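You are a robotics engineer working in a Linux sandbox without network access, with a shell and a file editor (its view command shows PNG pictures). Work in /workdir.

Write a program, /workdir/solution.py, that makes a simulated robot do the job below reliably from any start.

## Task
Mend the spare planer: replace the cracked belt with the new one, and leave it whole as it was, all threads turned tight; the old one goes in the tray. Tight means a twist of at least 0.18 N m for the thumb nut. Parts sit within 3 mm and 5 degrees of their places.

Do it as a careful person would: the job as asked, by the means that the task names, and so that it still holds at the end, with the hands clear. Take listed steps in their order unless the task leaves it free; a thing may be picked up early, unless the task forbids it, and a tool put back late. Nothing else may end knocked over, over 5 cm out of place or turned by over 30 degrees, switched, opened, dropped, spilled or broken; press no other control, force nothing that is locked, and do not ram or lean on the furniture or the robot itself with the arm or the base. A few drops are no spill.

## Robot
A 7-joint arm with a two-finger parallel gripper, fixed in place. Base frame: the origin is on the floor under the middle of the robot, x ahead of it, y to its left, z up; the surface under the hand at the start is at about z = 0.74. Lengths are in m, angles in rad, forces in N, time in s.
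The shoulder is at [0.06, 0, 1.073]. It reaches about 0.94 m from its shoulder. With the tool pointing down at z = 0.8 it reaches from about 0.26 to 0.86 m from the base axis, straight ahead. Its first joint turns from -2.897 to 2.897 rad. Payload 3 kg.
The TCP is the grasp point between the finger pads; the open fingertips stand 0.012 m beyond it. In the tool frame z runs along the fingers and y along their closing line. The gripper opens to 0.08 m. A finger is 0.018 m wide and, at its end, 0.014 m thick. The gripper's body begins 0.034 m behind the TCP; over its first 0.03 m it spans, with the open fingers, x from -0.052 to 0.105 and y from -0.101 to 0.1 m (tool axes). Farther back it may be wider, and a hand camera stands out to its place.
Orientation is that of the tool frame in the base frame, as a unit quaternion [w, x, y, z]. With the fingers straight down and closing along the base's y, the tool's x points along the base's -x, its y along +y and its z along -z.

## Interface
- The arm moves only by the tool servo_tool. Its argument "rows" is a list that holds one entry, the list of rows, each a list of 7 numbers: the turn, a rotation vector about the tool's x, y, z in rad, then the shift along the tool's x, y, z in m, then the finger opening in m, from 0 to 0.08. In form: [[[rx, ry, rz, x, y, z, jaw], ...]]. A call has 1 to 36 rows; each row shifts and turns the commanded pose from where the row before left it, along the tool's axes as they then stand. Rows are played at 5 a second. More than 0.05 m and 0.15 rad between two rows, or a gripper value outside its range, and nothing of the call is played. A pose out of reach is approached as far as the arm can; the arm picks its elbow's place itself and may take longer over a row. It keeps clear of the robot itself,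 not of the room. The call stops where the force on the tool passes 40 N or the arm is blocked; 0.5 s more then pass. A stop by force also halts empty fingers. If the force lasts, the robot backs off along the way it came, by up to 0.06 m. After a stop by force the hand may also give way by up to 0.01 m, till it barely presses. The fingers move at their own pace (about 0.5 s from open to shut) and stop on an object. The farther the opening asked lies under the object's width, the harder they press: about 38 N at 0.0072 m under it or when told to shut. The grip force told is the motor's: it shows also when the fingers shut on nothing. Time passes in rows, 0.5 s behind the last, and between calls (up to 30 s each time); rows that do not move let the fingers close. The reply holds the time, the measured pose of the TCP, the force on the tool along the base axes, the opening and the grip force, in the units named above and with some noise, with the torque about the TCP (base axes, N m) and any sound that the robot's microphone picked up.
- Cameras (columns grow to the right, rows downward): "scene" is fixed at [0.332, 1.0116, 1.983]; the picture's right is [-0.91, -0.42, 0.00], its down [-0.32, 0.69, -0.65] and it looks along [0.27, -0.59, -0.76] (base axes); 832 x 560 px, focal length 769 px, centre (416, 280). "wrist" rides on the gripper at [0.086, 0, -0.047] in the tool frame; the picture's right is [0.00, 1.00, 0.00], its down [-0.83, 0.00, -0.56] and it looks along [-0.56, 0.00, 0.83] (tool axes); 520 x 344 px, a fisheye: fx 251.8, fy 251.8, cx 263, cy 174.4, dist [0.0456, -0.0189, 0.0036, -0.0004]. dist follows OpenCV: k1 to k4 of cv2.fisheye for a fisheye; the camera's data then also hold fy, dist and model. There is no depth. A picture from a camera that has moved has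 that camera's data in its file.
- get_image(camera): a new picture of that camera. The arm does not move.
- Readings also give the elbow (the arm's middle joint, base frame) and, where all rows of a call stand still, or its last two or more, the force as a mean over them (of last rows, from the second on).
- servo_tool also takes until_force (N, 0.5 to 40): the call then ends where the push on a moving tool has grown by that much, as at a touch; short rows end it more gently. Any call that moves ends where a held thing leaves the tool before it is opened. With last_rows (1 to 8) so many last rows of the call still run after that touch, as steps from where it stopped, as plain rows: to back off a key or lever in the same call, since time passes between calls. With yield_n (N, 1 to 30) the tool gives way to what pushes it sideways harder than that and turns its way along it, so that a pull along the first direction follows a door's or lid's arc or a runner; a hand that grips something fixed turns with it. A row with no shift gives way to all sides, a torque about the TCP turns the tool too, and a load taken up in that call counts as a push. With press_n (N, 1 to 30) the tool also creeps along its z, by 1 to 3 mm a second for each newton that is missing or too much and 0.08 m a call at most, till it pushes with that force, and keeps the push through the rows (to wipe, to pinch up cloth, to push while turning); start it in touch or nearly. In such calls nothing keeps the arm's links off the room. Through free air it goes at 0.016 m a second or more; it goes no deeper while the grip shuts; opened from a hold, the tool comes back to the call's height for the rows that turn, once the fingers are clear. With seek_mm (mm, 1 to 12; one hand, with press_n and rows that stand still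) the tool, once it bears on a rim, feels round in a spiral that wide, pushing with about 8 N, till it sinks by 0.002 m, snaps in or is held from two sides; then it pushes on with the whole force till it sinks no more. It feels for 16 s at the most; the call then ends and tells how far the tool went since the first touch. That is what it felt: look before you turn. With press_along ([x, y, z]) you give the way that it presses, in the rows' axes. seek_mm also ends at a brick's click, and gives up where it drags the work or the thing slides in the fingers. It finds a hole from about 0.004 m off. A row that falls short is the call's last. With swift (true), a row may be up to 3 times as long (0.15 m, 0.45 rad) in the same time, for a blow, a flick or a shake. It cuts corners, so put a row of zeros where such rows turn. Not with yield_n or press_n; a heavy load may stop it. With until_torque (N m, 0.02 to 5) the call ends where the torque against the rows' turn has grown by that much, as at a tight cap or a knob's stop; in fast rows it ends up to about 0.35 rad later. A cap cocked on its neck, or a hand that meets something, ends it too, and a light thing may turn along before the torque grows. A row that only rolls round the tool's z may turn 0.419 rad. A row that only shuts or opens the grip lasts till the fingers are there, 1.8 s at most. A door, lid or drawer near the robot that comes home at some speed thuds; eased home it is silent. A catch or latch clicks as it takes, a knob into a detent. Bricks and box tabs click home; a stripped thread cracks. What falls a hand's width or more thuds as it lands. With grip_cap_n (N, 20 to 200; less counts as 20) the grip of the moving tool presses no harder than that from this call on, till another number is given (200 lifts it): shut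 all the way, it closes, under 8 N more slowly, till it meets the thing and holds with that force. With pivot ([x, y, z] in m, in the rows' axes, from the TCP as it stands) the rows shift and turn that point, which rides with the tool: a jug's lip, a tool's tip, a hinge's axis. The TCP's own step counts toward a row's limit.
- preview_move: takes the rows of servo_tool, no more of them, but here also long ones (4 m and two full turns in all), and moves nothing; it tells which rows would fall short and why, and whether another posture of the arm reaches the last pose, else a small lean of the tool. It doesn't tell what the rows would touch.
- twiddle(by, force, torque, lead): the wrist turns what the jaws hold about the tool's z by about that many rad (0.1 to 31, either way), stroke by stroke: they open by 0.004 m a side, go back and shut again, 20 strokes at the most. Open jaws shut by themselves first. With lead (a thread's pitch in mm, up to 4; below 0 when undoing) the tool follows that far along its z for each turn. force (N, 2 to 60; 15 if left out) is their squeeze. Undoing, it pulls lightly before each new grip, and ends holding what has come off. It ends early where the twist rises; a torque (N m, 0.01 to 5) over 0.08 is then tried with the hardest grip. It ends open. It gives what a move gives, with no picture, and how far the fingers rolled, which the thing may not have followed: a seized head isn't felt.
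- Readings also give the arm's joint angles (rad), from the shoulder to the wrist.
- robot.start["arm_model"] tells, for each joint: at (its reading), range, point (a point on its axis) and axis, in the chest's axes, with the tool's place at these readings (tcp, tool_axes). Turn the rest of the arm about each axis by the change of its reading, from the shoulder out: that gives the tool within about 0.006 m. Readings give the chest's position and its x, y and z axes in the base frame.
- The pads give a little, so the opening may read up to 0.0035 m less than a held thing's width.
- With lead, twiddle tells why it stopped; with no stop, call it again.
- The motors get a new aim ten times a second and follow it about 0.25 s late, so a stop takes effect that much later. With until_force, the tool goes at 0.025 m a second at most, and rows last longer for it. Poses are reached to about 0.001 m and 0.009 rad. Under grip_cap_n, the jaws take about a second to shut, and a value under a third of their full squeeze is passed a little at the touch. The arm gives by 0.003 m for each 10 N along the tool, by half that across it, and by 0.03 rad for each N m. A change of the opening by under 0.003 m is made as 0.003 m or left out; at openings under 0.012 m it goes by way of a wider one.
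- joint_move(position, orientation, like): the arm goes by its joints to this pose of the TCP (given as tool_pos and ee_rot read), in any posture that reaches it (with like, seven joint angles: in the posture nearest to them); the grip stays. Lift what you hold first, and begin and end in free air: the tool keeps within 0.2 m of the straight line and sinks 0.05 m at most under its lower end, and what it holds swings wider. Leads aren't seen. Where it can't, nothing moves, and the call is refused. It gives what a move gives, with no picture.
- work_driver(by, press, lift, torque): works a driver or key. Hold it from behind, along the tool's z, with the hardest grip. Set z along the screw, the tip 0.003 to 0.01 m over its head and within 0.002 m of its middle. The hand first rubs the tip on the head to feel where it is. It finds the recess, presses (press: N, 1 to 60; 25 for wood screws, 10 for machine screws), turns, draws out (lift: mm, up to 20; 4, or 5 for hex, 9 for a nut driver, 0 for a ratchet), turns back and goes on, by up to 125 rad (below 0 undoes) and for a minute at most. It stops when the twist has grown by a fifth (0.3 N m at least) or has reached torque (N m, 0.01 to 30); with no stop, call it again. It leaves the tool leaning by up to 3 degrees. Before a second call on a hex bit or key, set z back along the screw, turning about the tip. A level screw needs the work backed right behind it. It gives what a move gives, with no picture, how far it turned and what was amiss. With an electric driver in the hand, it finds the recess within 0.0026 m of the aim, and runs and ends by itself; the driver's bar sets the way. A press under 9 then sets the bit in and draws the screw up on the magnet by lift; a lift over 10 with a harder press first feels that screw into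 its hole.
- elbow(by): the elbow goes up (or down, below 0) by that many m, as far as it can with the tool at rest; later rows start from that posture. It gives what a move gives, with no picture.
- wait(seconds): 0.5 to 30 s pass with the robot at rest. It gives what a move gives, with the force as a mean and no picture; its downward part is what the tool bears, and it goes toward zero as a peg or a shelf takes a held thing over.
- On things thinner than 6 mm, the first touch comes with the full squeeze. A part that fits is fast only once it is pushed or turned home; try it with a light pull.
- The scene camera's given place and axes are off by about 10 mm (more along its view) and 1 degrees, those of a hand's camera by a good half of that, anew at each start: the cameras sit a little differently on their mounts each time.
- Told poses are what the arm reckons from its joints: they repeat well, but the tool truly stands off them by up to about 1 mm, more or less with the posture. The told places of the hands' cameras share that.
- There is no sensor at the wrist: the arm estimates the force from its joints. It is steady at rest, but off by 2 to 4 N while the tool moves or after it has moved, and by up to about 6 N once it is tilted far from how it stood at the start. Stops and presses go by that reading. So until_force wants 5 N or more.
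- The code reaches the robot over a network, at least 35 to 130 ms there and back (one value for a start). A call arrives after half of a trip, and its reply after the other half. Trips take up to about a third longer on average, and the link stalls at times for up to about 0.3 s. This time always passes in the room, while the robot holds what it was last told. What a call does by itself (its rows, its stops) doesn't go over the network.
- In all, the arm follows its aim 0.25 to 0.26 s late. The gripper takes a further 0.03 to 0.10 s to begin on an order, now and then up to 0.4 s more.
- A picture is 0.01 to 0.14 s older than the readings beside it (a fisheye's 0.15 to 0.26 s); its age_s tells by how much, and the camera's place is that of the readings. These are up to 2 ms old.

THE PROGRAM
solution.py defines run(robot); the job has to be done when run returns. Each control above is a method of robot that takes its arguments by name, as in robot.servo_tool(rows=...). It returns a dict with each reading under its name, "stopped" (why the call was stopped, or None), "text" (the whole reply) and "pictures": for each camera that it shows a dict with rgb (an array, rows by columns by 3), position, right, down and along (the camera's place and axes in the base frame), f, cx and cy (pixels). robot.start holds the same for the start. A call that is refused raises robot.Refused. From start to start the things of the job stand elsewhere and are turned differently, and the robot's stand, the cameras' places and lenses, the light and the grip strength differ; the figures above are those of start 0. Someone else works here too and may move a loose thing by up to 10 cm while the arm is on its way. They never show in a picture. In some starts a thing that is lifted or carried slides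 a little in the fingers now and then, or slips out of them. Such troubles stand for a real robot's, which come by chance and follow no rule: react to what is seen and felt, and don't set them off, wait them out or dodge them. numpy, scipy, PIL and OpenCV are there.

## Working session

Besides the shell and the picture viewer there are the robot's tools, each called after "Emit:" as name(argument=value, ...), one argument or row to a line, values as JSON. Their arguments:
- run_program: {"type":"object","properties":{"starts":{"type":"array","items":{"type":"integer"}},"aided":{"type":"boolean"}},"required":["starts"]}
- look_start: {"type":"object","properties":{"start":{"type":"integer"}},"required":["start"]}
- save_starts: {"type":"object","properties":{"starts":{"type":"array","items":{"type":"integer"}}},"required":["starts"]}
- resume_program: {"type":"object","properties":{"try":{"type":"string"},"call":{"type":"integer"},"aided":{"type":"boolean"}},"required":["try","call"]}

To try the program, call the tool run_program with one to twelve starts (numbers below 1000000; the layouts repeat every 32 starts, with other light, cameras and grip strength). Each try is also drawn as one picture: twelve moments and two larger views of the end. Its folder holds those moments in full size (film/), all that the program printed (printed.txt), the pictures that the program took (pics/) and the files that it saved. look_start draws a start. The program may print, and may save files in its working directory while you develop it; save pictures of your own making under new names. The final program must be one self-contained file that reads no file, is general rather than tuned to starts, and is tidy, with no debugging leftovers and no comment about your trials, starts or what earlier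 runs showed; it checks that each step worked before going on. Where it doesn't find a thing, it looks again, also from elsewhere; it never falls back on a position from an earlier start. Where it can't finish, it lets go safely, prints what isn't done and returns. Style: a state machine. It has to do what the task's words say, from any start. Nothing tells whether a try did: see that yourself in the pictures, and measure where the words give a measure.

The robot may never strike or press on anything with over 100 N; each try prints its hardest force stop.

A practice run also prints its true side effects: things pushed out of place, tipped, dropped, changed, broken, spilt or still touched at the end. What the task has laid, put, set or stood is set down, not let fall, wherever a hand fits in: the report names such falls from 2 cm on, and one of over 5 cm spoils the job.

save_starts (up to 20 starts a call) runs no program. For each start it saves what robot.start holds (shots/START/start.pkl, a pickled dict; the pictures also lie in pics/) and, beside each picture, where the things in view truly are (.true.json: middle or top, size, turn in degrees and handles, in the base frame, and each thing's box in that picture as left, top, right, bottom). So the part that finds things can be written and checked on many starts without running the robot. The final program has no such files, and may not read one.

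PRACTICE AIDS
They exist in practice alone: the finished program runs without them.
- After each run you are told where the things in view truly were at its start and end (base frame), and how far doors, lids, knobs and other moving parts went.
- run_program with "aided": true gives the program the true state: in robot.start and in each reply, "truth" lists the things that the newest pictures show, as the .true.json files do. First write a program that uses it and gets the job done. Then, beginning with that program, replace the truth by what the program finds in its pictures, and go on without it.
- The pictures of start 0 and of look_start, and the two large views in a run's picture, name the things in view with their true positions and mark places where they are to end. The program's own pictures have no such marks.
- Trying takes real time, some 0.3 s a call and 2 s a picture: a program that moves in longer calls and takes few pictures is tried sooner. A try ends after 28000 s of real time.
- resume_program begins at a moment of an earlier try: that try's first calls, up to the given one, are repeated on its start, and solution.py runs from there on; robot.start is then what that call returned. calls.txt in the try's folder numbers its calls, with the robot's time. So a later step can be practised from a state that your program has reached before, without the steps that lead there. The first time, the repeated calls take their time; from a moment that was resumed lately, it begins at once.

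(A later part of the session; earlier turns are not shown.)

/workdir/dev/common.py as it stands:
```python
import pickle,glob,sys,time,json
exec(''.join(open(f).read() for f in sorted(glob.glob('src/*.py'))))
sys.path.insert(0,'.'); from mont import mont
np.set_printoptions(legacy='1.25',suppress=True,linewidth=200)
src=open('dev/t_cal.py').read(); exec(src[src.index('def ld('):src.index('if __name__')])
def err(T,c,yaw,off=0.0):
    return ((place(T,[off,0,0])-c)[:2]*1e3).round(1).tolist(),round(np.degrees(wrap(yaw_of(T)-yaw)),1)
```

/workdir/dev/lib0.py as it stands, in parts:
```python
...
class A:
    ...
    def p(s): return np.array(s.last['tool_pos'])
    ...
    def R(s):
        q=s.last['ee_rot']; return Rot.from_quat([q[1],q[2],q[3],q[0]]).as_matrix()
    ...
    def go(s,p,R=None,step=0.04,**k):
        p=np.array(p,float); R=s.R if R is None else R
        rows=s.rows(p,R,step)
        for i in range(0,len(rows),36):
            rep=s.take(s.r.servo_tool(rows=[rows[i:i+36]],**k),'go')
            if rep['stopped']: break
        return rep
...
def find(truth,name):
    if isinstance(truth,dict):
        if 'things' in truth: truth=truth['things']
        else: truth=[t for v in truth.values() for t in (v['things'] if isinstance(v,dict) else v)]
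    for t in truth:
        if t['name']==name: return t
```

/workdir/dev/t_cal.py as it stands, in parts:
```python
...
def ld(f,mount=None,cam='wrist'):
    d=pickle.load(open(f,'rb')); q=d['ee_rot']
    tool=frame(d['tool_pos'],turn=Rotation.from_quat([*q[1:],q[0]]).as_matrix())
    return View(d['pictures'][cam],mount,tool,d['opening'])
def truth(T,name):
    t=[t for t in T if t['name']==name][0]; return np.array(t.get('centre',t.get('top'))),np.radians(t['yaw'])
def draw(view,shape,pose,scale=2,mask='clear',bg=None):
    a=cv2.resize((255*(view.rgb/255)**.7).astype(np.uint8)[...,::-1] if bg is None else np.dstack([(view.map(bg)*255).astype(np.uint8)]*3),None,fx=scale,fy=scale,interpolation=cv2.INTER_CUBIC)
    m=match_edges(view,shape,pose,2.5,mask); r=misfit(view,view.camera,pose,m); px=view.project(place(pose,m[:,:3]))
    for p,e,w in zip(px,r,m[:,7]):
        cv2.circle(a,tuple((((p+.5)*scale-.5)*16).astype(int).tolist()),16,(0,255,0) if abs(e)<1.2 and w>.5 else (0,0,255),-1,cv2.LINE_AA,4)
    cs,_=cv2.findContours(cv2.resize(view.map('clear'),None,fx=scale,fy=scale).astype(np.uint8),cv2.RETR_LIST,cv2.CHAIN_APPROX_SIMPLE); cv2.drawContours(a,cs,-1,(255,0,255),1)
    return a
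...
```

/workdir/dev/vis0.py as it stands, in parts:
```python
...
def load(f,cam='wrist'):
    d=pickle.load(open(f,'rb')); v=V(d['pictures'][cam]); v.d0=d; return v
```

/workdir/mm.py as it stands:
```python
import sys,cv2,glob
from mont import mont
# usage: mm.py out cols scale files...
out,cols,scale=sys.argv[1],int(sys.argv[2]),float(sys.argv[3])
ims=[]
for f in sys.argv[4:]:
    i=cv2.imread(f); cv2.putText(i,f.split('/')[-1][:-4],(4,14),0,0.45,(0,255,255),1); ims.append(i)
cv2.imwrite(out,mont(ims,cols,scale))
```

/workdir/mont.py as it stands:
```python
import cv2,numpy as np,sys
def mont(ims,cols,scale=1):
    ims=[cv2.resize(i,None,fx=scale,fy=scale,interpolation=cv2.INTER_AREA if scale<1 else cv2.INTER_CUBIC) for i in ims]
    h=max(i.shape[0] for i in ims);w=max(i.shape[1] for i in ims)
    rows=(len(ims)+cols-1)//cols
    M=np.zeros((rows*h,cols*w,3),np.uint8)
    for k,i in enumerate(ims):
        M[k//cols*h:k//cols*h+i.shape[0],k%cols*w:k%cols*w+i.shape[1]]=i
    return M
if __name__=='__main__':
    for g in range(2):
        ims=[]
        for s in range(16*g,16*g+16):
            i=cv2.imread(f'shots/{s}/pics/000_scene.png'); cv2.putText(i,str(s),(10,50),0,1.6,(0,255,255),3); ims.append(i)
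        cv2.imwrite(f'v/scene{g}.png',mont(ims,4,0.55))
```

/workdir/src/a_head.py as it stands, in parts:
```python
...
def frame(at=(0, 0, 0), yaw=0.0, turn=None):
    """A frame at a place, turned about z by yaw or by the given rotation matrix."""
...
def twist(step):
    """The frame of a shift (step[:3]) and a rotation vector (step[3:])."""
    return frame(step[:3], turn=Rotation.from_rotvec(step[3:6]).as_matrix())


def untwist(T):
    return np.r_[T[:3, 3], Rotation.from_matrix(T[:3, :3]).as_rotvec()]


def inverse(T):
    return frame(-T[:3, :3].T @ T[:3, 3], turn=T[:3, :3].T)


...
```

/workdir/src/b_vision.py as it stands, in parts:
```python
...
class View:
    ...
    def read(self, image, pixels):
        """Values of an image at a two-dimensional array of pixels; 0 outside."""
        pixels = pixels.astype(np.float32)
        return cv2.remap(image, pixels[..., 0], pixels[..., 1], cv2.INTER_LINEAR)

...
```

```bash
cd /workdir; cat > dev/e7.py <<'EOF'
def run(robot):
    a=A(robot); a.jaw=0.0; a.watch=['belt']
    def take(rep,tag=''):
        a.last=rep
        extra=[l[:150] for l in rep['text'].split('\n') if not l.startswith(('elbow','chest','time_s','tool_pos','ee_rot','force','mean f','ft_t','opening','finger_f','joint'))]
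        print(f"{tag} t={rep['time_s']} p={rep['tool_pos']} F={rep['force']} w={rep['opening']}",*extra,file=log); return rep
    log=open('log.txt','w'); a.take=take
    def T():
        t=find(robot.get_image(camera='wrist')['truth'],'belt'); print('    T',t['centre'],t['yaw'],t['tilt'],file=log)
    for rows in ([[0,0,0,0,0,-0.03,0]],[[0,0,0,-0.4,0,0,0]],[[0,0,3.0,0,0,0,0]],[[0,0,-3.0,0,0,0,0],[0,0,-3.0,0,0,0,0]]):
        r=robot.preview_move(rows=[rows]); print({k:v for k,v in r.items() if k not in ('pictures','truth')},file=log)
    p0=a.p.copy(); R0=a.R.copy(); th=np.radians(104); u=np.array([np.cos(th),np.sin(th),0]); v=np.array([-np.sin(th),np.cos(th),0])
    c=p0*[1,1,0]+[0,0,0.9145]
    for du,dv in ((0.0015,0),(0,0.0015),(-0.0015,-0.001)):
        for mode in ('yield','pressyield','seek'):
            print('##',du,dv,mode,file=log)
            q=c+du*u+dv*v
            a.go(q+[0,0,0.02],R0,step=0.01)
            if mode=='yield':
                a.go(q,R0,step=0.002,yield_n=3,until_force=10)
            else:
                a.go(q,R0,step=0.002,until_force=6)
                if a.p[2]>0.917:
                    if mode=='seek': take(robot.servo_tool(rows=[[[0,0,0,0,0,0,0]]*5],press_n=6,seek_mm=3),'seek')
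                    else: take(robot.servo_tool(rows=[[[0,0,0,0,0,0,0]]*10],press_n=7,yield_n=2),'py')
            T()
            a.go(a.p*[1,1,0]+[0,0,0.935],step=0.005)
    log.close()
EOF
cat dev/lib0.py dev/e7.py > solution.py
```

```text
(no output)
```

Emit:
resume_program(
  try="008_start0",
  call=97,
  aided=true,
)

```text
start 0: the program ran to its end; ended at 326 s after 44 calls; force stops 0; side effects: service belt is still touched; picture: runs/010_start0/film.png
truly, at the start (base frame, m): belt middle [0.705, 0.337, 0.746], turned 142.0 degrees; belt cover middle [0.694, 0.03, 0.908], turned -76.0 degrees; thumb nut middle [0.693, 0.033, 0.928], turned -90.0 degrees; service scrap top [0.718, -0.26, 0.744], turned -88.0 degrees
truly, at the end (base frame, m): belt middle [0.693, 0.03, 0.928], turned -76.0 degrees; belt cover middle [0.531, -0.1, 0.752], turned 0.0 degrees; thumb nut middle [0.531, 0.081, 0.747], turned 68.0 degrees; spare planer middle [0.741, 0.015, 0.846], turned -90.0 degrees; tray middle [0.718, -0.259, 0.755], turned -88.0 degrees
```

```bash
cd /workdir; cat runs/010_start0/log.txt | cut -c1-420; sed -n 94,100p runs/010_start0/calls.txt
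```

```text
{'stopped': None, 'text': 'every row is in reach', 'every row is in reach': ''}
{'stopped': None, 'text': 'every row is in reach', 'every row is in reach': ''}
{'stopped': None, 'text': 'every row is in reach', 'every row is in reach': ''}
{'stopped': None, 'text': 'would fall short: row 1, 2 (row 1: joint 7 at its end (1 is at the shoulder); short by 0.0 m and 0.314 rad; another posture of the arm reaches the last pose)', 'would fall short': 'row 1, 2 (row 1: joint 7 at its end (1 is at the shoulder); short by 0.0 m and 0.314 rad; another posture of the arm reaches the last pose)'}
## 0.0015 0 yield
go t=271.0 p=[0.6745, 0.05, 0.9344] F=[0.5, 0.5, -0.1] w=0.0019
go t=273.6 p=[0.6745, 0.0486, 0.9147] F=[1.3, -0.1, -0.8] w=0.0019
    T [0.694, 0.03, 0.908] -76.0 0
go t=275.2 p=[0.6744, 0.0491, 0.9355] F=[-0.2, 0.0, -1.9] w=0.0019
## 0.0015 0 pressyield
go t=275.9 p=[0.6745, 0.0491, 0.9344] F=[-0.6, -0.2, -1.5] w=0.0019
go t=278.4 p=[0.6745, 0.0484, 0.9145] F=[0.0, -0.4, 0.5] w=0.0019
    T [0.694, 0.03, 0.908] -76.0 0
go t=280.0 p=[0.6752, 0.0486, 0.9348] F=[1.3, 0.9, -3.0] w=0.0019
## 0.0015 0 seek
go t=280.8 p=[0.6744, 0.0499, 0.9347] F=[0.9, 0.3, -1.7] w=0.0019
go t=282.9 p=[0.6744, 0.0489, 0.9251] F=[-0.2, 0.3, -0.2] w=0.0019 stopped in row 8: the force on the tool changed by as much as was asked; the commanded pose now lies on the row's line, as far along as the tool got
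seek t=288.5 p=[0.6742, 0.0476, 0.9145] F=[1.6, 0.0, -0.2] w=0.0019 the tool went since the first touch: [-0.0004, -0.0011, -0.0003] stopped in row 5: it sank and bears again, or is held from two sides; the commanded pose is now the measured one
    T [0.694, 0.029, 0.908] -76.0 0
go t=290.2 p=[0.674, 0.048, 0.9351] F=[1.0, -0.1, -0.9] w=0.0019
## 0 0.0015 yield
go t=290.9 p=[0.6746, 0.0472, 0.9341] F=[1.0, -0.5, -1.2] w=0.0019
go t=293.5 p=[0.6737, 0.0481, 0.9155] F=[3.9, 0.8, 3.0] w=0.0019
    T [0.694, 0.03, 0.909] -76.0 1
go t=294.9 p=[0.6726, 0.0474, 0.9342] F=[0.4, 0.0, -2.2] w=0.0019
## 0 0.0015 pressyield
go t=295.6 p=[0.6735, 0.0481, 0.934] F=[1.3, -0.4, -1.5] w=0.0019
go t=298.2 p=[0.6737, 0.0474, 0.9187] F=[-0.2, -0.1, -0.2] w=0.0019 stopped in row 10: the force on the tool changed by as much as was asked; the commanded pose now lies on the row's line, as far along as the tool got
py t=300.7 p=[0.6737, 0.0471, 0.9146] F=[0.3, 1.3, 6.2] w=0.0019
    T [0.694, 0.029, 0.908] -76.0 0
go t=302.3 p=[0.6727, 0.0467, 0.9324] F=[0.1, 0.1, -1.5] w=0.0019
## 0 0.0015 seek
go t=303.1 p=[0.674, 0.0484, 0.9336] F=[0.8, 0.6, -0.7] w=0.0019
go t=305.6 p=[0.6731, 0.0474, 0.9147] F=[-0.2, -0.3, 1.1] w=0.0019
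    T [0.693, 0.029, 0.908] -76.0 0
go t=307.2 p=[0.673, 0.0467, 0.9355] F=[-1.1, -0.9, -2.0] w=0.0019
## -0.0015 -0.001 yield
go t=307.9 p=[0.6763, 0.0463, 0.9346] F=[0.1, 0.8, -0.9] w=0.0019
go t=309.8 p=[0.676, 0.0459, 0.9289] F=[1.1, 0.1, 0.1] w=0.0019 stopped in row 7: the force on the tool changed by as much as was asked; the commanded pose now lies on the row's line, as far along as the tool got
    T [0.696, 0.028, 0.922] -75.0 0
go t=310.7 p=[0.676, 0.0461, 0.9349] F=[0.4, 1.1, -1.7] w=0.0019
## -0.0015 -0.001 pressyield
go t=311.5 p=[0.6767, 0.0464, 0.9343] F=[0.4, 0.6, -1.8] w=0.0019
go t=313.0 p=[0.6762, 0.0464, 0.9288] F=[0.1, -0.1, 0.2] w=0.0019 stopped in row 5: the force on the tool changed by as much as was asked; the commanded pose now lies on the row's line, as far along as the tool got
py t=315.5 p=[0.6763, 0.0464, 0.9287] F=[0.1, -0.1, 7.9] w=0.0019
    T [0.696, 0.028, 0.922] -76.0 1
go t=316.5 p=[0.6757, 0.0464, 0.9316] F=[0.9, -1.2, -1.2] w=0.0019
## -0.0015 -0.001 seek
go t=317.3 p=[0.676, 0.0464, 0.9344] F=[0.4, 0.2, -1.9] w=0.0019
go t=318.8 p=[0.6763, 0.0462, 0.9288] F=[0.3, -0.2, 0.2] w=0.0019 stopped in row 5: the force on the tool changed by as much as was asked; the commanded pose now lies on the row's line, as far along as the tool got
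seek t=324.6 p=[0.6735, 0.0476, 0.9144] F=[0.5, -0.3, 0.0] w=0.0019 the tool went since the first touch: [-0.0029, 0.0014, -0.0143] stopped in row 5: it sank and bears again, or is held from two sides; the commanded pose is now the measured one
    T [0.693, 0.029, 0.908] -76.0 0
go t=326.2 p=[0.6733, 0.0479, 0.9347] F=[1.5, 0.3, 0.0] w=0.0019
94 269.1 s servo_tool
95 269.2 s get_image
96 270.1 s servo_tool
97 270.1 s get_image
98 270.1 s preview_move
99 270.2 s preview_move
100 270.2 s preview_move
```

```bash
cd /workdir
cat > dev/e8.py <<'EOF'
def run(robot):
    a=A(robot); a.jaw=0.038
    def take(rep,tag=''):
        a.last=rep
        extra=[l[:150] for l in rep['text'].split('\n') if not l.startswith(('elbow','chest','time_s','tool_pos','ee_rot','force','mean f','ft_t','opening','finger_f','joint'))]
        print(f"{tag} t={rep['time_s']} p={rep['tool_pos']} F={rep['force']} M={rep['ft_torque']} w={rep['opening']} q7={rep['joint angles'][6]}",*extra,file=log); return rep
    log=open('log.txt','w'); a.take=take
    def T():
        t=find(robot.get_image(camera='wrist')['truth'],'thumb nut'); print('    T',t['centre'],t['yaw'],t['tilt'],file=log)
    T()
    for tq in (0.26,0.3,0.35,0.45,0.6,0.8,1.1,1.5):
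        take(robot.twiddle(by=3,force=15,torque=tq,lead=1),f'tw {tq}'); T()
    log.close()
EOF
cat dev/lib0.py dev/e8.py > solution.py; tail -7 runs/008_start0/calls.txt
```

```text
140 378.9 s get_image
141 438.3 s twiddle
142 438.3 s get_image
143 472.6 s twiddle
144 472.6 s get_image
145 473.9 s servo_tool
146 474.0 s get_image
```

Emit:
resume_program(
  try="008_start0",
  call=144,
  aided=true,
)

```text
start 0: the program ran to its end; ended at 654 s after 17 calls; force stops 0; side effects: none; picture: runs/011_start0/film.png
truly, at the start (base frame, m): belt middle [0.705, 0.337, 0.746], turned 142.0 degrees; belt cover middle [0.694, 0.03, 0.908], turned -76.0 degrees; thumb nut middle [0.693, 0.033, 0.928], turned -90.0 degrees; service scrap top [0.718, -0.26, 0.744], turned -88.0 degrees
truly, at the end (base frame, m): belt cover middle [0.693, 0.031, 0.908], turned -76.0 degrees; thumb nut middle [0.693, 0.033, 0.928], turned 42.0 degrees; spare planer middle [0.742, 0.016, 0.846], turned -90.0 degrees; tray middle [0.718, -0.259, 0.755], turned -88.0 degrees
```

```bash
cd /workdir; cat runs/011_start0/log.txt | cut -c1-420
```

```text
    T [0.693, 0.034, 0.928] 53.0 0
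tw 0.26 t=505.6 p=[0.6928, 0.0336, 0.9335] F=[1.0, -0.3, -0.1] M=[0.09, 0.17, -0.12] w=0.0378 q7=0.471 fingers rolled: 2.321 strokes: 5 stopped: the twist at the wrist rose to the torque asked for
    T [0.693, 0.034, 0.928] 44.0 0
tw 0.3 t=517.1 p=[0.6927, 0.0337, 0.9335] F=[0.2, 0.4, -0.1] M=[0.09, 0.06, -0.13] w=0.0371 q7=0.515 fingers rolled: 0.035 strokes: 2 stopped: the twist at the wrist rose to the torque asked for
    T [0.693, 0.034, 0.928] 44.0 0
tw 0.35 t=544.5 p=[0.6932, 0.0334, 0.9342] F=[1.1, 0.4, -0.3] M=[0.08, 0.1, -0.14] w=0.0378 q7=1.206 fingers rolled: 2.793 strokes: 4 stopped: the twist at the wrist rose to the torque asked for
    T [0.693, 0.034, 0.928] 43.0 0
tw 0.45 t=567.6 p=[0.6934, 0.0331, 0.9344] F=[0.0, -0.6, -0.5] M=[0.18, 0.07, -0.27] w=0.0378 q7=1.079 fingers rolled: 3.002 strokes: 3
    T [0.693, 0.034, 0.928] 42.0 0
tw 0.6 t=590.8 p=[0.6929, 0.0334, 0.9346] F=[0.5, 0.8, -0.6] M=[-0.05, 0.13, -0.24] w=0.0384 q7=0.965 fingers rolled: 3.002 strokes: 3
    T [0.693, 0.033, 0.928] 42.0 0
tw 0.8 t=607.4 p=[0.6938, 0.0346, 0.935] F=[0.4, 0.8, 0.3] M=[-0.1, -0.03, -0.08] w=0.0397 q7=1.826 fingers rolled: 3.002 strokes: 2
    T [0.693, 0.033, 0.928] 42.0 0
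tw 1.1 t=631.2 p=[0.6929, 0.0332, 0.9358] F=[0.0, -0.2, -0.9] M=[0.13, -0.02, -0.07] w=0.0384 q7=1.642 fingers rolled: 3.002 strokes: 3
    T [0.693, 0.033, 0.928] 42.0 0
tw 1.5 t=654.0 p=[0.6929, 0.0336, 0.9362] F=[1.5, 0.3, -0.9] M=[0.01, 0.16, -0.18] w=0.0394 q7=1.485 fingers rolled: 3.002 strokes: 3
    T [0.693, 0.033, 0.928] 42.0 0
```

```bash
cd /workdir; cat > dev/e9.py <<'EOF'
def run(robot):
    a=A(robot); a.jaw=0.038
    def take(rep,tag=''):
        a.last=rep
        extra=[l[:150] for l in rep['text'].split('\n') if not l.startswith(('elbow','chest','time_s','tool_pos','ee_rot','force','mean f','ft_t','opening','finger_f','joint'))]
        print(f"{tag} t={rep['time_s']} p={rep['tool_pos']} M={rep['ft_torque']} w={rep['opening']} g={rep['finger_force']} q7={np.degrees(rep['joint angles'][6]):.1f}",*extra,file=log,end=' '); return rep
    log=open('log.txt','w'); a.take=take
    def T():
        t=find(robot.get_image(camera='wrist')['truth'],'thumb nut'); print('    T',t['centre'],t['yaw'],t['tilt'],file=log)
    T()
    def roll(d,w,n=1): take(robot.servo_tool(rows=[[[0,0,d/n,0,0,0,w]]*n]),f'roll {d}')
    roll(-0.8,0.038,4); roll(0,0.0); T()
    # undo a little, feeling the torque
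    for k in range(5): roll(-0.06,0.0); T()
    roll(-0.5,0,3); T()
    roll(0.3,0,3); T()
    for k in range(16): roll(0.06,0.0); T()
    log.close()
EOF
cat dev/lib0.py dev/e9.py > solution.py
```

```text
(no output)
```

Emit:
resume_program(
  try="008_start0",
  call=144,
  aided=true,
)

```text
start 0: the program ran to its end; ended at 494 s after 50 calls; force stops 0; side effects: service cover is still touched; service nut is still touched; picture: runs/012_start0/film.png
truly, at the start (base frame, m): belt middle [0.705, 0.337, 0.746], turned 142.0 degrees; belt cover middle [0.694, 0.03, 0.908], turned -76.0 degrees; thumb nut middle [0.693, 0.033, 0.928], turned -90.0 degrees; service scrap top [0.718, -0.26, 0.744], turned -88.0 degrees
truly, at the end (base frame, m): belt cover middle [0.693, 0.031, 0.908], turned -76.0 degrees; thumb nut middle [0.693, 0.034, 0.928], turned 32.0 degrees; cracked belt middle [0.722, -0.253, 0.75], turned 4.0 degrees; spare planer middle [0.742, 0.016, 0.846], turned -90.0 degrees; tray middle [0.718, -0.259, 0.755], turned -88.0 degrees
```

```bash
cd /workdir; cat runs/012_start0/log.txt | cut -c1-220
```

```text
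    T [0.693, 0.034, 0.928] 53.0 0
roll -0.8 t=474.0 p=[0.6935, 0.033, 0.934] M=[-0.09, 0.13, -0.1] w=0.0371 g=0.1 q7=-66.3 roll 0 t=475.0 p=[0.6934, 0.033, 0.9337] M=[0.0, 0.16, -0.14] w=0.0237 g=38.5 q7=-66.1     T [0.693, 0.034, 0.928] 53.0 0
roll -0.06 t=475.8 p=[0.6934, 0.0328, 0.9337] M=[0.05, 0.16, -0.33] w=0.0237 g=38.5 q7=-68.5     T [0.693, 0.034, 0.928] 54.0 0
roll -0.06 t=476.6 p=[0.6934, 0.0328, 0.9337] M=[-0.04, -0.14, -0.27] w=0.0237 g=37.8 q7=-71.8     T [0.693, 0.034, 0.928] 57.0 0
roll -0.06 t=477.4 p=[0.6934, 0.0328, 0.9337] M=[0.07, -0.32, -0.2] w=0.0237 g=38.2 q7=-75.5     T [0.693, 0.034, 0.928] 61.0 0
roll -0.06 t=478.1 p=[0.6934, 0.0328, 0.9337] M=[0.03, 0.4, -0.2] w=0.0237 g=38.5 q7=-78.7     T [0.693, 0.034, 0.928] 64.0 0
roll -0.06 t=478.9 p=[0.6934, 0.0328, 0.9337] M=[-0.12, -0.17, -0.28] w=0.0237 g=37.9 q7=-82.0     T [0.693, 0.034, 0.928] 68.0 0
roll -0.5 t=480.2 p=[0.6937, 0.0329, 0.9337] M=[0.17, 0.22, -0.19] w=0.0237 g=38.0 q7=-109.5     T [0.693, 0.034, 0.929] 97.0 0
roll 0.3 t=481.4 p=[0.6936, 0.0328, 0.9337] M=[-0.01, 0.12, -0.04] w=0.0237 g=38.5 q7=-93.7     T [0.693, 0.034, 0.928] 80.0 0
roll 0.06 t=482.2 p=[0.6935, 0.0328, 0.9337] M=[0.15, -0.08, 0.0] w=0.0237 g=38.0 q7=-90.3     T [0.693, 0.034, 0.928] 76.0 0
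roll 0.06 t=483.0 p=[0.6935, 0.0329, 0.9337] M=[-0.08, -0.17, -0.02] w=0.0237 g=37.6 q7=-87.0     T [0.693, 0.034, 0.928] 73.0 0
roll 0.06 t=483.8 p=[0.6934, 0.0329, 0.9337] M=[-0.14, 0.12, -0.06] w=0.0237 g=38.0 q7=-83.6     T [0.693, 0.034, 0.928] 69.0 0
roll 0.06 t=484.6 p=[0.6934, 0.0329, 0.9337] M=[-0.09, -0.24, 0.03] w=0.0237 g=38.0 q7=-80.2     T [0.693, 0.034, 0.928] 66.0 0
roll 0.06 t=485.4 p=[0.6934, 0.0329, 0.9336] M=[0.13, 0.24, -0.11] w=0.0237 g=38.4 q7=-77.2     T [0.693, 0.034, 0.928] 63.0 0
roll 0.06 t=486.2 p=[0.6933, 0.0329, 0.9336] M=[0.1, 0.21, 0.19] w=0.0237 g=38.4 q7=-73.9     T [0.693, 0.034, 0.928] 60.0 0
roll 0.06 t=487.0 p=[0.6933, 0.0329, 0.9336] M=[0.18, 0.15, 0.2] w=0.0237 g=37.9 q7=-70.7     T [0.693, 0.034, 0.928] 57.0 0
roll 0.06 t=487.8 p=[0.6933, 0.0329, 0.9336] M=[0.1, -0.26, 0.03] w=0.0237 g=37.7 q7=-67.4     T [0.693, 0.034, 0.928] 53.0 0
roll 0.06 t=488.6 p=[0.6933, 0.0329, 0.9336] M=[-0.12, -0.28, 0.19] w=0.0237 g=38.4 q7=-64.2     T [0.693, 0.034, 0.928] 50.0 0
roll 0.06 t=489.3 p=[0.6933, 0.033, 0.9336] M=[0.04, 0.05, 0.44] w=0.0237 g=38.1 q7=-61.4     T [0.693, 0.034, 0.928] 48.0 0
roll 0.06 t=490.1 p=[0.6932, 0.033, 0.9336] M=[0.32, 0.12, 0.41] w=0.0237 g=37.6 q7=-58.3     T [0.693, 0.034, 0.928] 45.0 0
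roll 0.06 t=490.9 p=[0.6932, 0.0331, 0.9336] M=[-0.1, 0.06, 0.34] w=0.0237 g=38.7 q7=-54.9     T [0.693, 0.034, 0.928] 42.0 0
roll 0.06 t=491.7 p=[0.6934, 0.0334, 0.9336] M=[-0.07, 0.09, 0.36] w=0.024 g=38.3 q7=-51.7     T [0.693, 0.034, 0.928] 41.0 0
roll 0.06 t=492.5 p=[0.6935, 0.0335, 0.9335] M=[0.02, 0.02, 0.08] w=0.024 g=37.5 q7=-47.8     T [0.693, 0.034, 0.928] 38.0 0
roll 0.06 t=493.3 p=[0.6932, 0.0334, 0.9335] M=[0.14, 0.08, 0.18] w=0.0243 g=37.9 q7=-44.8     T [0.693, 0.034, 0.928] 35.0 0
roll 0.06 t=494.1 p=[0.6931, 0.0333, 0.9335] M=[-0.11, 0.09, 0.22] w=0.0243 g=38.0 q7=-41.4     T [0.693, 0.034, 0.928] 32.0 0
```

```bash
cd /workdir; cat > dev/e9.py <<'EOF'
def run(robot):
    a=A(robot); a.jaw=0.038
    def take(rep,tag=''):
        a.last=rep
        extra=[l[:150] for l in rep['text'].split('\n') if not l.startswith(('elbow','chest','time_s','tool_pos','ee_rot','force','mean f','ft_t','opening','finger_f','joint'))]
        print(f"{tag} z={rep['tool_pos'][2]} Mz={rep['ft_torque'][2]} w={rep['opening']} q7={np.degrees(rep['joint angles'][6]):.1f}",*extra,file=log,end=' '); return rep
    log=open('log.txt','w'); a.take=take
    def T():
        ms=[robot.wait(seconds=0.5)['ft_torque'][2] for k in range(3)]
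        t=find(robot.get_image(camera='wrist')['truth'],'thumb nut'); print(ms,'T',t['centre'][2],t['yaw'],file=log)
    def roll(d,w,n=1): take(robot.servo_tool(rows=[[[0,0,d/n,0,0,0,w]]*n]),f'roll {d}')
    take(robot.servo_tool(rows=[[[0,0,0,0,0,-0.003,0.038]]]))
    roll(-0.8,0.038,4); roll(0,0.0); T()
    roll(-0.6,0,3); T()
    for k in range(24): roll(0.08,0.0); T()
    for k in range(10): roll(-0.16,0.0,2); T()
    print(a.last['text'],file=log)
    log.close()
EOF
cat dev/lib0.py dev/e9.py > solution.py
```

```text
(no output)
```

Emit:
resume_program(
  try="008_start0",
  call=144,
  aided=true,
)

```text
start 0: the program ran to its end; ended at 620 s after 182 calls; force stops 0; side effects: service nut is still touched; picture: runs/013_start0/film.png
truly, at the start (base frame, m): belt middle [0.705, 0.337, 0.746], turned 142.0 degrees; belt cover middle [0.694, 0.03, 0.908], turned -76.0 degrees; thumb nut middle [0.693, 0.033, 0.928], turned -90.0 degrees; service scrap top [0.718, -0.26, 0.744], turned -88.0 degrees
truly, at the end (base frame, m): belt cover middle [0.693, 0.031, 0.908], turned -75.0 degrees; thumb nut middle [0.693, 0.034, 0.929], turned 112.0 degrees; spare planer middle [0.742, 0.016, 0.846], turned -90.0 degrees; tray middle [0.718, -0.259, 0.755], turned -88.0 degrees
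```

```bash
cd /workdir; cat runs/013_start0/log.txt | cut -c1-220
```

```text
 z=0.9375 Mz=-0.18 w=0.0371 q7=-22.6 roll -0.8 z=0.937 Mz=-0.04 w=0.0371 q7=-66.4 roll 0 z=0.9371 Mz=-0.19 w=0.0234 q7=-66.1 [0.11, 0.04, -0.03] T 0.928 53.0
roll -0.6 z=0.9371 Mz=-0.1 w=0.0234 q7=-98.7 [-0.09, -0.11, -0.11] T 0.929 86.0
roll 0.08 z=0.9371 Mz=-0.09 w=0.0234 q7=-94.5 [-0.13, -0.1, -0.1] T 0.928 81.0
roll 0.08 z=0.9371 Mz=-0.12 w=0.0234 q7=-90.3 [-0.08, -0.05, -0.09] T 0.928 77.0
roll 0.08 z=0.9371 Mz=-0.11 w=0.0234 q7=-85.7 [-0.14, -0.18, -0.13] T 0.928 72.0
roll 0.08 z=0.9371 Mz=-0.01 w=0.0234 q7=-81.6 [-0.07, 0.0, 0.05] T 0.928 68.0
roll 0.08 z=0.9371 Mz=0.1 w=0.0234 q7=-77.5 [0.06, -0.1, 0.1] T 0.928 63.0
roll 0.08 z=0.937 Mz=0.21 w=0.0234 q7=-73.1 [-0.01, 0.0, 0.15] T 0.928 59.0
roll 0.08 z=0.937 Mz=0.14 w=0.0234 q7=-68.7 [0.09, 0.01, -0.08] T 0.928 54.0
roll 0.08 z=0.937 Mz=0.43 w=0.0234 q7=-64.6 [0.2, 0.0, 0.13] T 0.928 50.0
roll 0.08 z=0.9369 Mz=0.28 w=0.0234 q7=-60.5 [0.05, 0.07, 0.15] T 0.928 46.0
roll 0.08 z=0.9369 Mz=0.53 w=0.0234 q7=-56.2 [0.15, 0.05, 0.05] T 0.928 42.0
roll 0.08 z=0.9369 Mz=0.25 w=0.024 q7=-51.9 [0.1, -0.08, -0.07] T 0.928 40.0
roll 0.08 z=0.9368 Mz=0.27 w=0.0243 q7=-47.4 [0.05, 0.2, -0.03] T 0.928 40.0
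roll 0.08 z=0.9368 Mz=0.18 w=0.0246 q7=-42.9 [0.16, -0.09, 0.08] T 0.928 39.0
roll 0.08 z=0.9368 Mz=0.24 w=0.025 q7=-38.7 [0.19, 0.08, -0.07] T 0.928 39.0
roll 0.08 z=0.9368 Mz=0.12 w=0.025 q7=-33.9 [-0.09, -0.1, -0.13] T 0.928 39.0
roll 0.08 z=0.9368 Mz=0.17 w=0.025 q7=-29.6 [-0.04, -0.13, 0.04] T 0.928 39.0
roll 0.08 z=0.9368 Mz=-0.17 w=0.025 q7=-25.2 [-0.25, -0.22, -0.13] T 0.928 39.0
roll 0.08 z=0.937 Mz=-0.07 w=0.0243 q7=-20.9 [-0.25, -0.32, -0.24] T 0.928 39.0
roll 0.08 z=0.9372 Mz=-0.29 w=0.0237 q7=-16.2 [-0.42, -0.38, -0.41] T 0.928 40.0
roll 0.08 z=0.9374 Mz=0.05 w=0.0234 q7=-12.7 [-0.21, -0.22, -0.22] T 0.928 40.0
roll 0.08 z=0.9375 Mz=0.4 w=0.0237 q7=-8.6 [0.25, 0.11, 0.16] T 0.928 39.0
roll 0.08 z=0.9376 Mz=0.3 w=0.0243 q7=-4.0 [0.26, 0.0, 0.16] T 0.928 38.0
roll 0.08 z=0.9378 Mz=0.14 w=0.0246 q7=0.3 [0.13, 0.15, 0.13] T 0.928 38.0
roll 0.08 z=0.9379 Mz=0.11 w=0.025 q7=4.9 [0.02, -0.14, -0.12] T 0.928 37.0
roll -0.16 z=0.9377 Mz=0.04 w=0.0243 q7=-3.2 [0.22, 0.21, -0.01] T 0.928 37.0
roll -0.16 z=0.9377 Mz=-0.56 w=0.0234 q7=-11.4 [-0.21, -0.09, -0.07] T 0.928 38.0
roll -0.16 z=0.9377 Mz=-0.63 w=0.0234 q7=-20.1 [-0.21, -0.41, -0.22] T 0.928 46.0
roll -0.16 z=0.9377 Mz=-0.49 w=0.0234 q7=-28.8 [-0.36, -0.31, -0.41] T 0.928 56.0
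roll -0.16 z=0.9377 Mz=-0.23 w=0.0234 q7=-37.7 [-0.23, -0.1, -0.29] T 0.928 65.0
roll -0.16 z=0.9377 Mz=-0.04 w=0.0234 q7=-46.6 [-0.11, -0.11, -0.11] T 0.928 75.0
roll -0.16 z=0.9377 Mz=-0.1 w=0.0234 q7=-55.4 [-0.08, -0.09, -0.09] T 0.929 84.0
roll -0.16 z=0.9377 Mz=-0.14 w=0.0234 q7=-63.8 [-0.14, -0.15, -0.15] T 0.929 93.0
roll -0.16 z=0.9377 Mz=-0.13 w=0.0234 q7=-72.7 [-0.14, -0.16, -0.17] T 0.929 102.0
roll -0.16 z=0.9377 Mz=-0.16 w=0.0234 q7=-81.8 [-0.15, -0.15, -0.16] T 0.929 112.0
time_s: 616.9
tool_pos: [0.6931, 0.0331, 0.9377]
ee_rot: [0.002, 0.707, -0.707, -0.002]
force: [-0.9, 0.0, -0.4]
ft_torque: [0.13, -0.2, -0.16]
opening: 0.0234
finger_force: 37.6
joint angles: [-0.194, 0.421, 0.269, 1.864, -0.141, 0.88, -1.428]
elbow: [0.262, -0.0169, 1.3291]
joints allow a turn about the tool's z of: [3.665, -2.618]
chest position: [-0.0002, 0.0, 1.0731]
chest axes: [[1.0, 0.0, 0.0], [0.0, 1.0, 0.0], [0.0, 0.0, 1.0]]
```

```bash
cd /workdir
python3 - <<'EOF'
import pickle,json,numpy as np
for s in range(0,32,3):
    d=pickle.load(open(f'shots/{s}/start.pkl','rb')); T=json.load(open(f'shots/{s}/pics/000_scene.true.json'))['things']
    print(s,d['tool_pos'],d['ee_rot'],d['chest position'],d['opening'],[t['foot_top_z'] for t in T if t['name'] in('belt','thumb nut')])
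print(d.keys()); print(d['arm_model'])
EOF
python3 mm.py v/a.png 3 1 runs/008_start0/pics/*wrist.png 2>/dev/null; ls runs/008_start0 runs/008_start0/pics | head -60
```

```text
0 [0.3509, -0.2852, 1.1721] [0.0, 0.001, 1.0, 0.0] [-0.0002, 0.0, 1.0731] 0.08 [[0.74, 0.752], [0.921, 0.936]]
3 [0.3192, -0.365, 1.2149] [0.0, 0.0, 1.0, 0.0] [-0.0001, 0.0001, 1.0728] 0.08 [[0.74, 0.752], [0.921, 0.936]]
6 [0.3707, 0.2581, 1.1403] [0.0, 0.0, 1.0, 0.001] [-0.0001, 0.0001, 1.073] 0.0801 [[0.74, 0.752], [0.921, 0.936]]
9 [0.0442, -0.4428, 1.1586] [0.0, 0.0, 1.0, 0.0] [-0.0002, 0.0, 1.073] 0.0801 [[0.74, 0.752], [0.921, 0.936]]
12 [0.3635, -0.1675, 1.1681] [0.0, 0.0, 1.0, 0.0] [0.0001, -0.0001, 1.0729] 0.08 [[0.74, 0.752], [0.921, 0.936]]
15 [0.4657, -0.1146, 1.2095] [-0.001, 0.0, 1.0, 0.001] [0.0, -0.0002, 1.0729] 0.08 [[0.74, 0.752], [0.921, 0.936]]
18 [0.5471, 0.0493, 1.1467] [0.0, 0.0, 1.0, 0.0] [0.0001, -0.0, 1.073] 0.08 [[0.74, 0.752], [0.921, 0.936]]
21 [0.3961, 0.2803, 1.2081] [0.001, 0.0, 1.0, 0.001] [-0.0001, 0.0001, 1.073] 0.08 [[0.74, 0.752], [0.921, 0.936]]
24 [0.4167, 0.1234, 1.1692] [0.0, 0.001, 1.0, 0.0] [-0.0001, 0.0, 1.0732] 0.0801 [[0.74, 0.752], [0.921, 0.936]]
27 [0.0438, 0.5419, 1.2185] [0.0, 0.0, 1.0, -0.001] [-0.0001, -0.0, 1.0731] 0.08 [[0.74, 0.752], [0.921, 0.936]]
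30 [0.3558, -0.1315, 1.2083] [0.001, 0.001, 1.0, 0.0] [-0.0001, 0.0001, 1.0731] 0.0799 [[0.74, 0.752], [0.921, 0.936]]
dict_keys(['stopped', 'text', 'time_s', 'tool_pos', 'ee_rot', 'force', 'ft_torque', 'opening', 'finger_force', 'joint angles', 'elbow', 'chest position', 'chest axes', 'pictures', 'arm_model'])
{'at': [-0.25604, -0.75154, -0.11292, 2.38936, -0.07679, 1.49924, -0.33196], 'range': [[-2.86234, 2.86234], [-1.72788, 1.72788], [-2.86234, 2.86234], [0.10472, 3.03687], [-2.86234, 2.86234], [-0.57596, 3.12414], [-3.64774, 2.07694]], 'point': [[0.06, 0.0, 0.0], [0.06, 0.0, 0.0], [-0.1487, 0.0546, 0.2309], [-0.0931, 0.0305, 0.2868], [0.2722, -0.1027, 0.3421], [0.2722, -0.1027, 0.3421], [0.3555, -0.1315, 0.2352]], 'axis': [[0.0, 0.0, 1.0], [0.2532, 0.9674, 0.0], [-0.6606, 0.1729, 0.7306], [0.3312, 0.9404, 0.0769], [0.9427, -0.3263, -0.0698], [0.3271, 0.945, 0.0004], [0.0018, -0.0002, -1.0]], 'slides': [False, False, False, False, False, False, False], 'tcp': [0.3557, -0.1315, 0.1352], 'tool_axes': [[-1.0, 0.0012, -0.0017], [0.0012, 1.0, -0.0002], [0.0018, -0.0002, -1.0]]}
runs/008_start0:
calls.txt
film
film.png
pic00_cov.pkl
pic01_cov.pkl
pic02_covgrip.pkl
pic03_covup.pkl
pic04_covover.pkl
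pic05_covover.pkl
pic06_covon.pkl
pic07_covdone.pkl
pic08_nut.pkl
pic09_nut.pkl
pic10_nutgrip.pkl
pic11_nutup.pkl
pic12_nutover.pkl
pic13_nuton.pkl
pic14_nuton.pkl
pic15_tw.pkl
pic16_tw.pkl
pic17_tw.pkl
pic18_end.pkl
pics
printed.txt
solution.py

runs/008_start0/pics:
118_wrist.json
118_wrist.png
122_wrist.json
122_wrist.png
124_wrist.json
124_wrist.png
128_wrist.json
128_wrist.png
130_wrist.json
130_wrist.png
132_wrist.json
132_wrist.png
134_wrist.json
134_wrist.png
136_wrist.json
136_wrist.png
139_wrist.json
139_wrist.png
143_wrist.json
143_wrist.png
145_wrist.json
145_wrist.png
148_wrist.json
148_wrist.png
150_wrist.json
150_wrist.png
152_wrist.json
152_wrist.png
154_wrist.json
154_wrist.png
157_wrist.json
157_wrist.png
```

```bash
cd /workdir; cat > dev/t_hand.py <<'EOF'
exec(open('dev/common.py').read())
pose,mount=pickle.load(open('runs/009_start0/cal.pkl','rb'))
ims=[]
for f,shape,name,h,off in [('pic02_covgrip',COVER,'belt cover',.0125,-.003),('pic03_covup',COVER,'belt cover',.0125,-.003),('pic05_covover',COVER,'belt cover',.0125,-.003),('pic10_nutgrip',NUT,'thumb nut',.0075,0),('pic11_nutup',NUT,'thumb nut',.0075,0),('pic12_nutover',NUT,'thumb nut',.0075,0)]:
    d=pickle.load(open(f'runs/008_start0/{f}.pkl','rb')); v=ld(f'runs/008_start0/{f}.pkl',mount)
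    c,y=truth(d['truth'],name); T=frame(c-h*Z,y+np.pi)@frame([-off,0,0])
    for nd in ([0,0,0,0,0,0],[.003,0,.002,0,.05,.03],[-.003,0,-.002,0,-.05,-.03]):
        p,s=fit([v],shape,T@twist(np.array(nd,float)),LOOSE,(14,10,6,4,3,2,2))
        print(f,round(s,2),(untwist(inverse(T)@p)*[1e3,1e3,1e3,57.3,57.3,57.3]).round(1))
    ims.append(draw(v,shape,p,1.5))
cv2.imwrite('v/a.png',mont(ims,2))
EOF
python3 dev/t_hand.py
```

```text
pic02_covgrip 0.73 [-0.6 -0.4 -0.8  0.1 -0.3  0.7]
pic02_covgrip 0.75 [-0.5  0.3 -1.1 -0.5 -0.8 -0.5]
pic02_covgrip 0.7 [-0.4 -0.2 -1.4 -0.5 -1.3  0.2]
pic03_covup 0.96 [-0.1 -1.6  0.2 -0.2  0.1  1.3]
pic03_covup 0.96 [-0.1 -1.4  0.1 -0.2  0.   1.2]
pic03_covup 0.96 [-0.1 -1.5  0.2 -0.2  0.1  1.2]
pic05_covover 0.75 [ 0.6  0.1 -0.8 -0.  -0.3 -0.6]
pic05_covover 0.7 [ 0.6 -0.3 -0.8  0.1 -0.3  0.1]
pic05_covover 0.76 [ 0.6 -0.  -0.8  0.  -0.3 -0.4]
pic10_nutgrip 0.5 [-1.6  2.5  1.9 -0.1 -0.2 -0. ]
pic10_nutgrip 0.55 [-1.5  3.2  1.6  0.7 -1.2  1.7]
pic10_nutgrip 0.55 [-3.5  7.1 -2.6 -4.2 -1.7 -1.7]
pic11_nutup 0.55 [-1.9  4.   1.3  2.  -1.5  0. ]
pic11_nutup 0.5 [-1.6  2.9  2.2  2.4 -0.7  1.6]
pic11_nutup 0.5 [-2.8  6.  -0.7 -0.3 -2.  -1.7]
pic12_nutover 0.5 [-0.8  2.6  2.6  0.3 -2.4  0. ]
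pic12_nutover 0.55 [-1.3  4.   1.7  0.8 -2.4  1.7]
pic12_nutover 0.55 [-1.9  3.6  1.4 -2.2 -0.8 -1.6]
```

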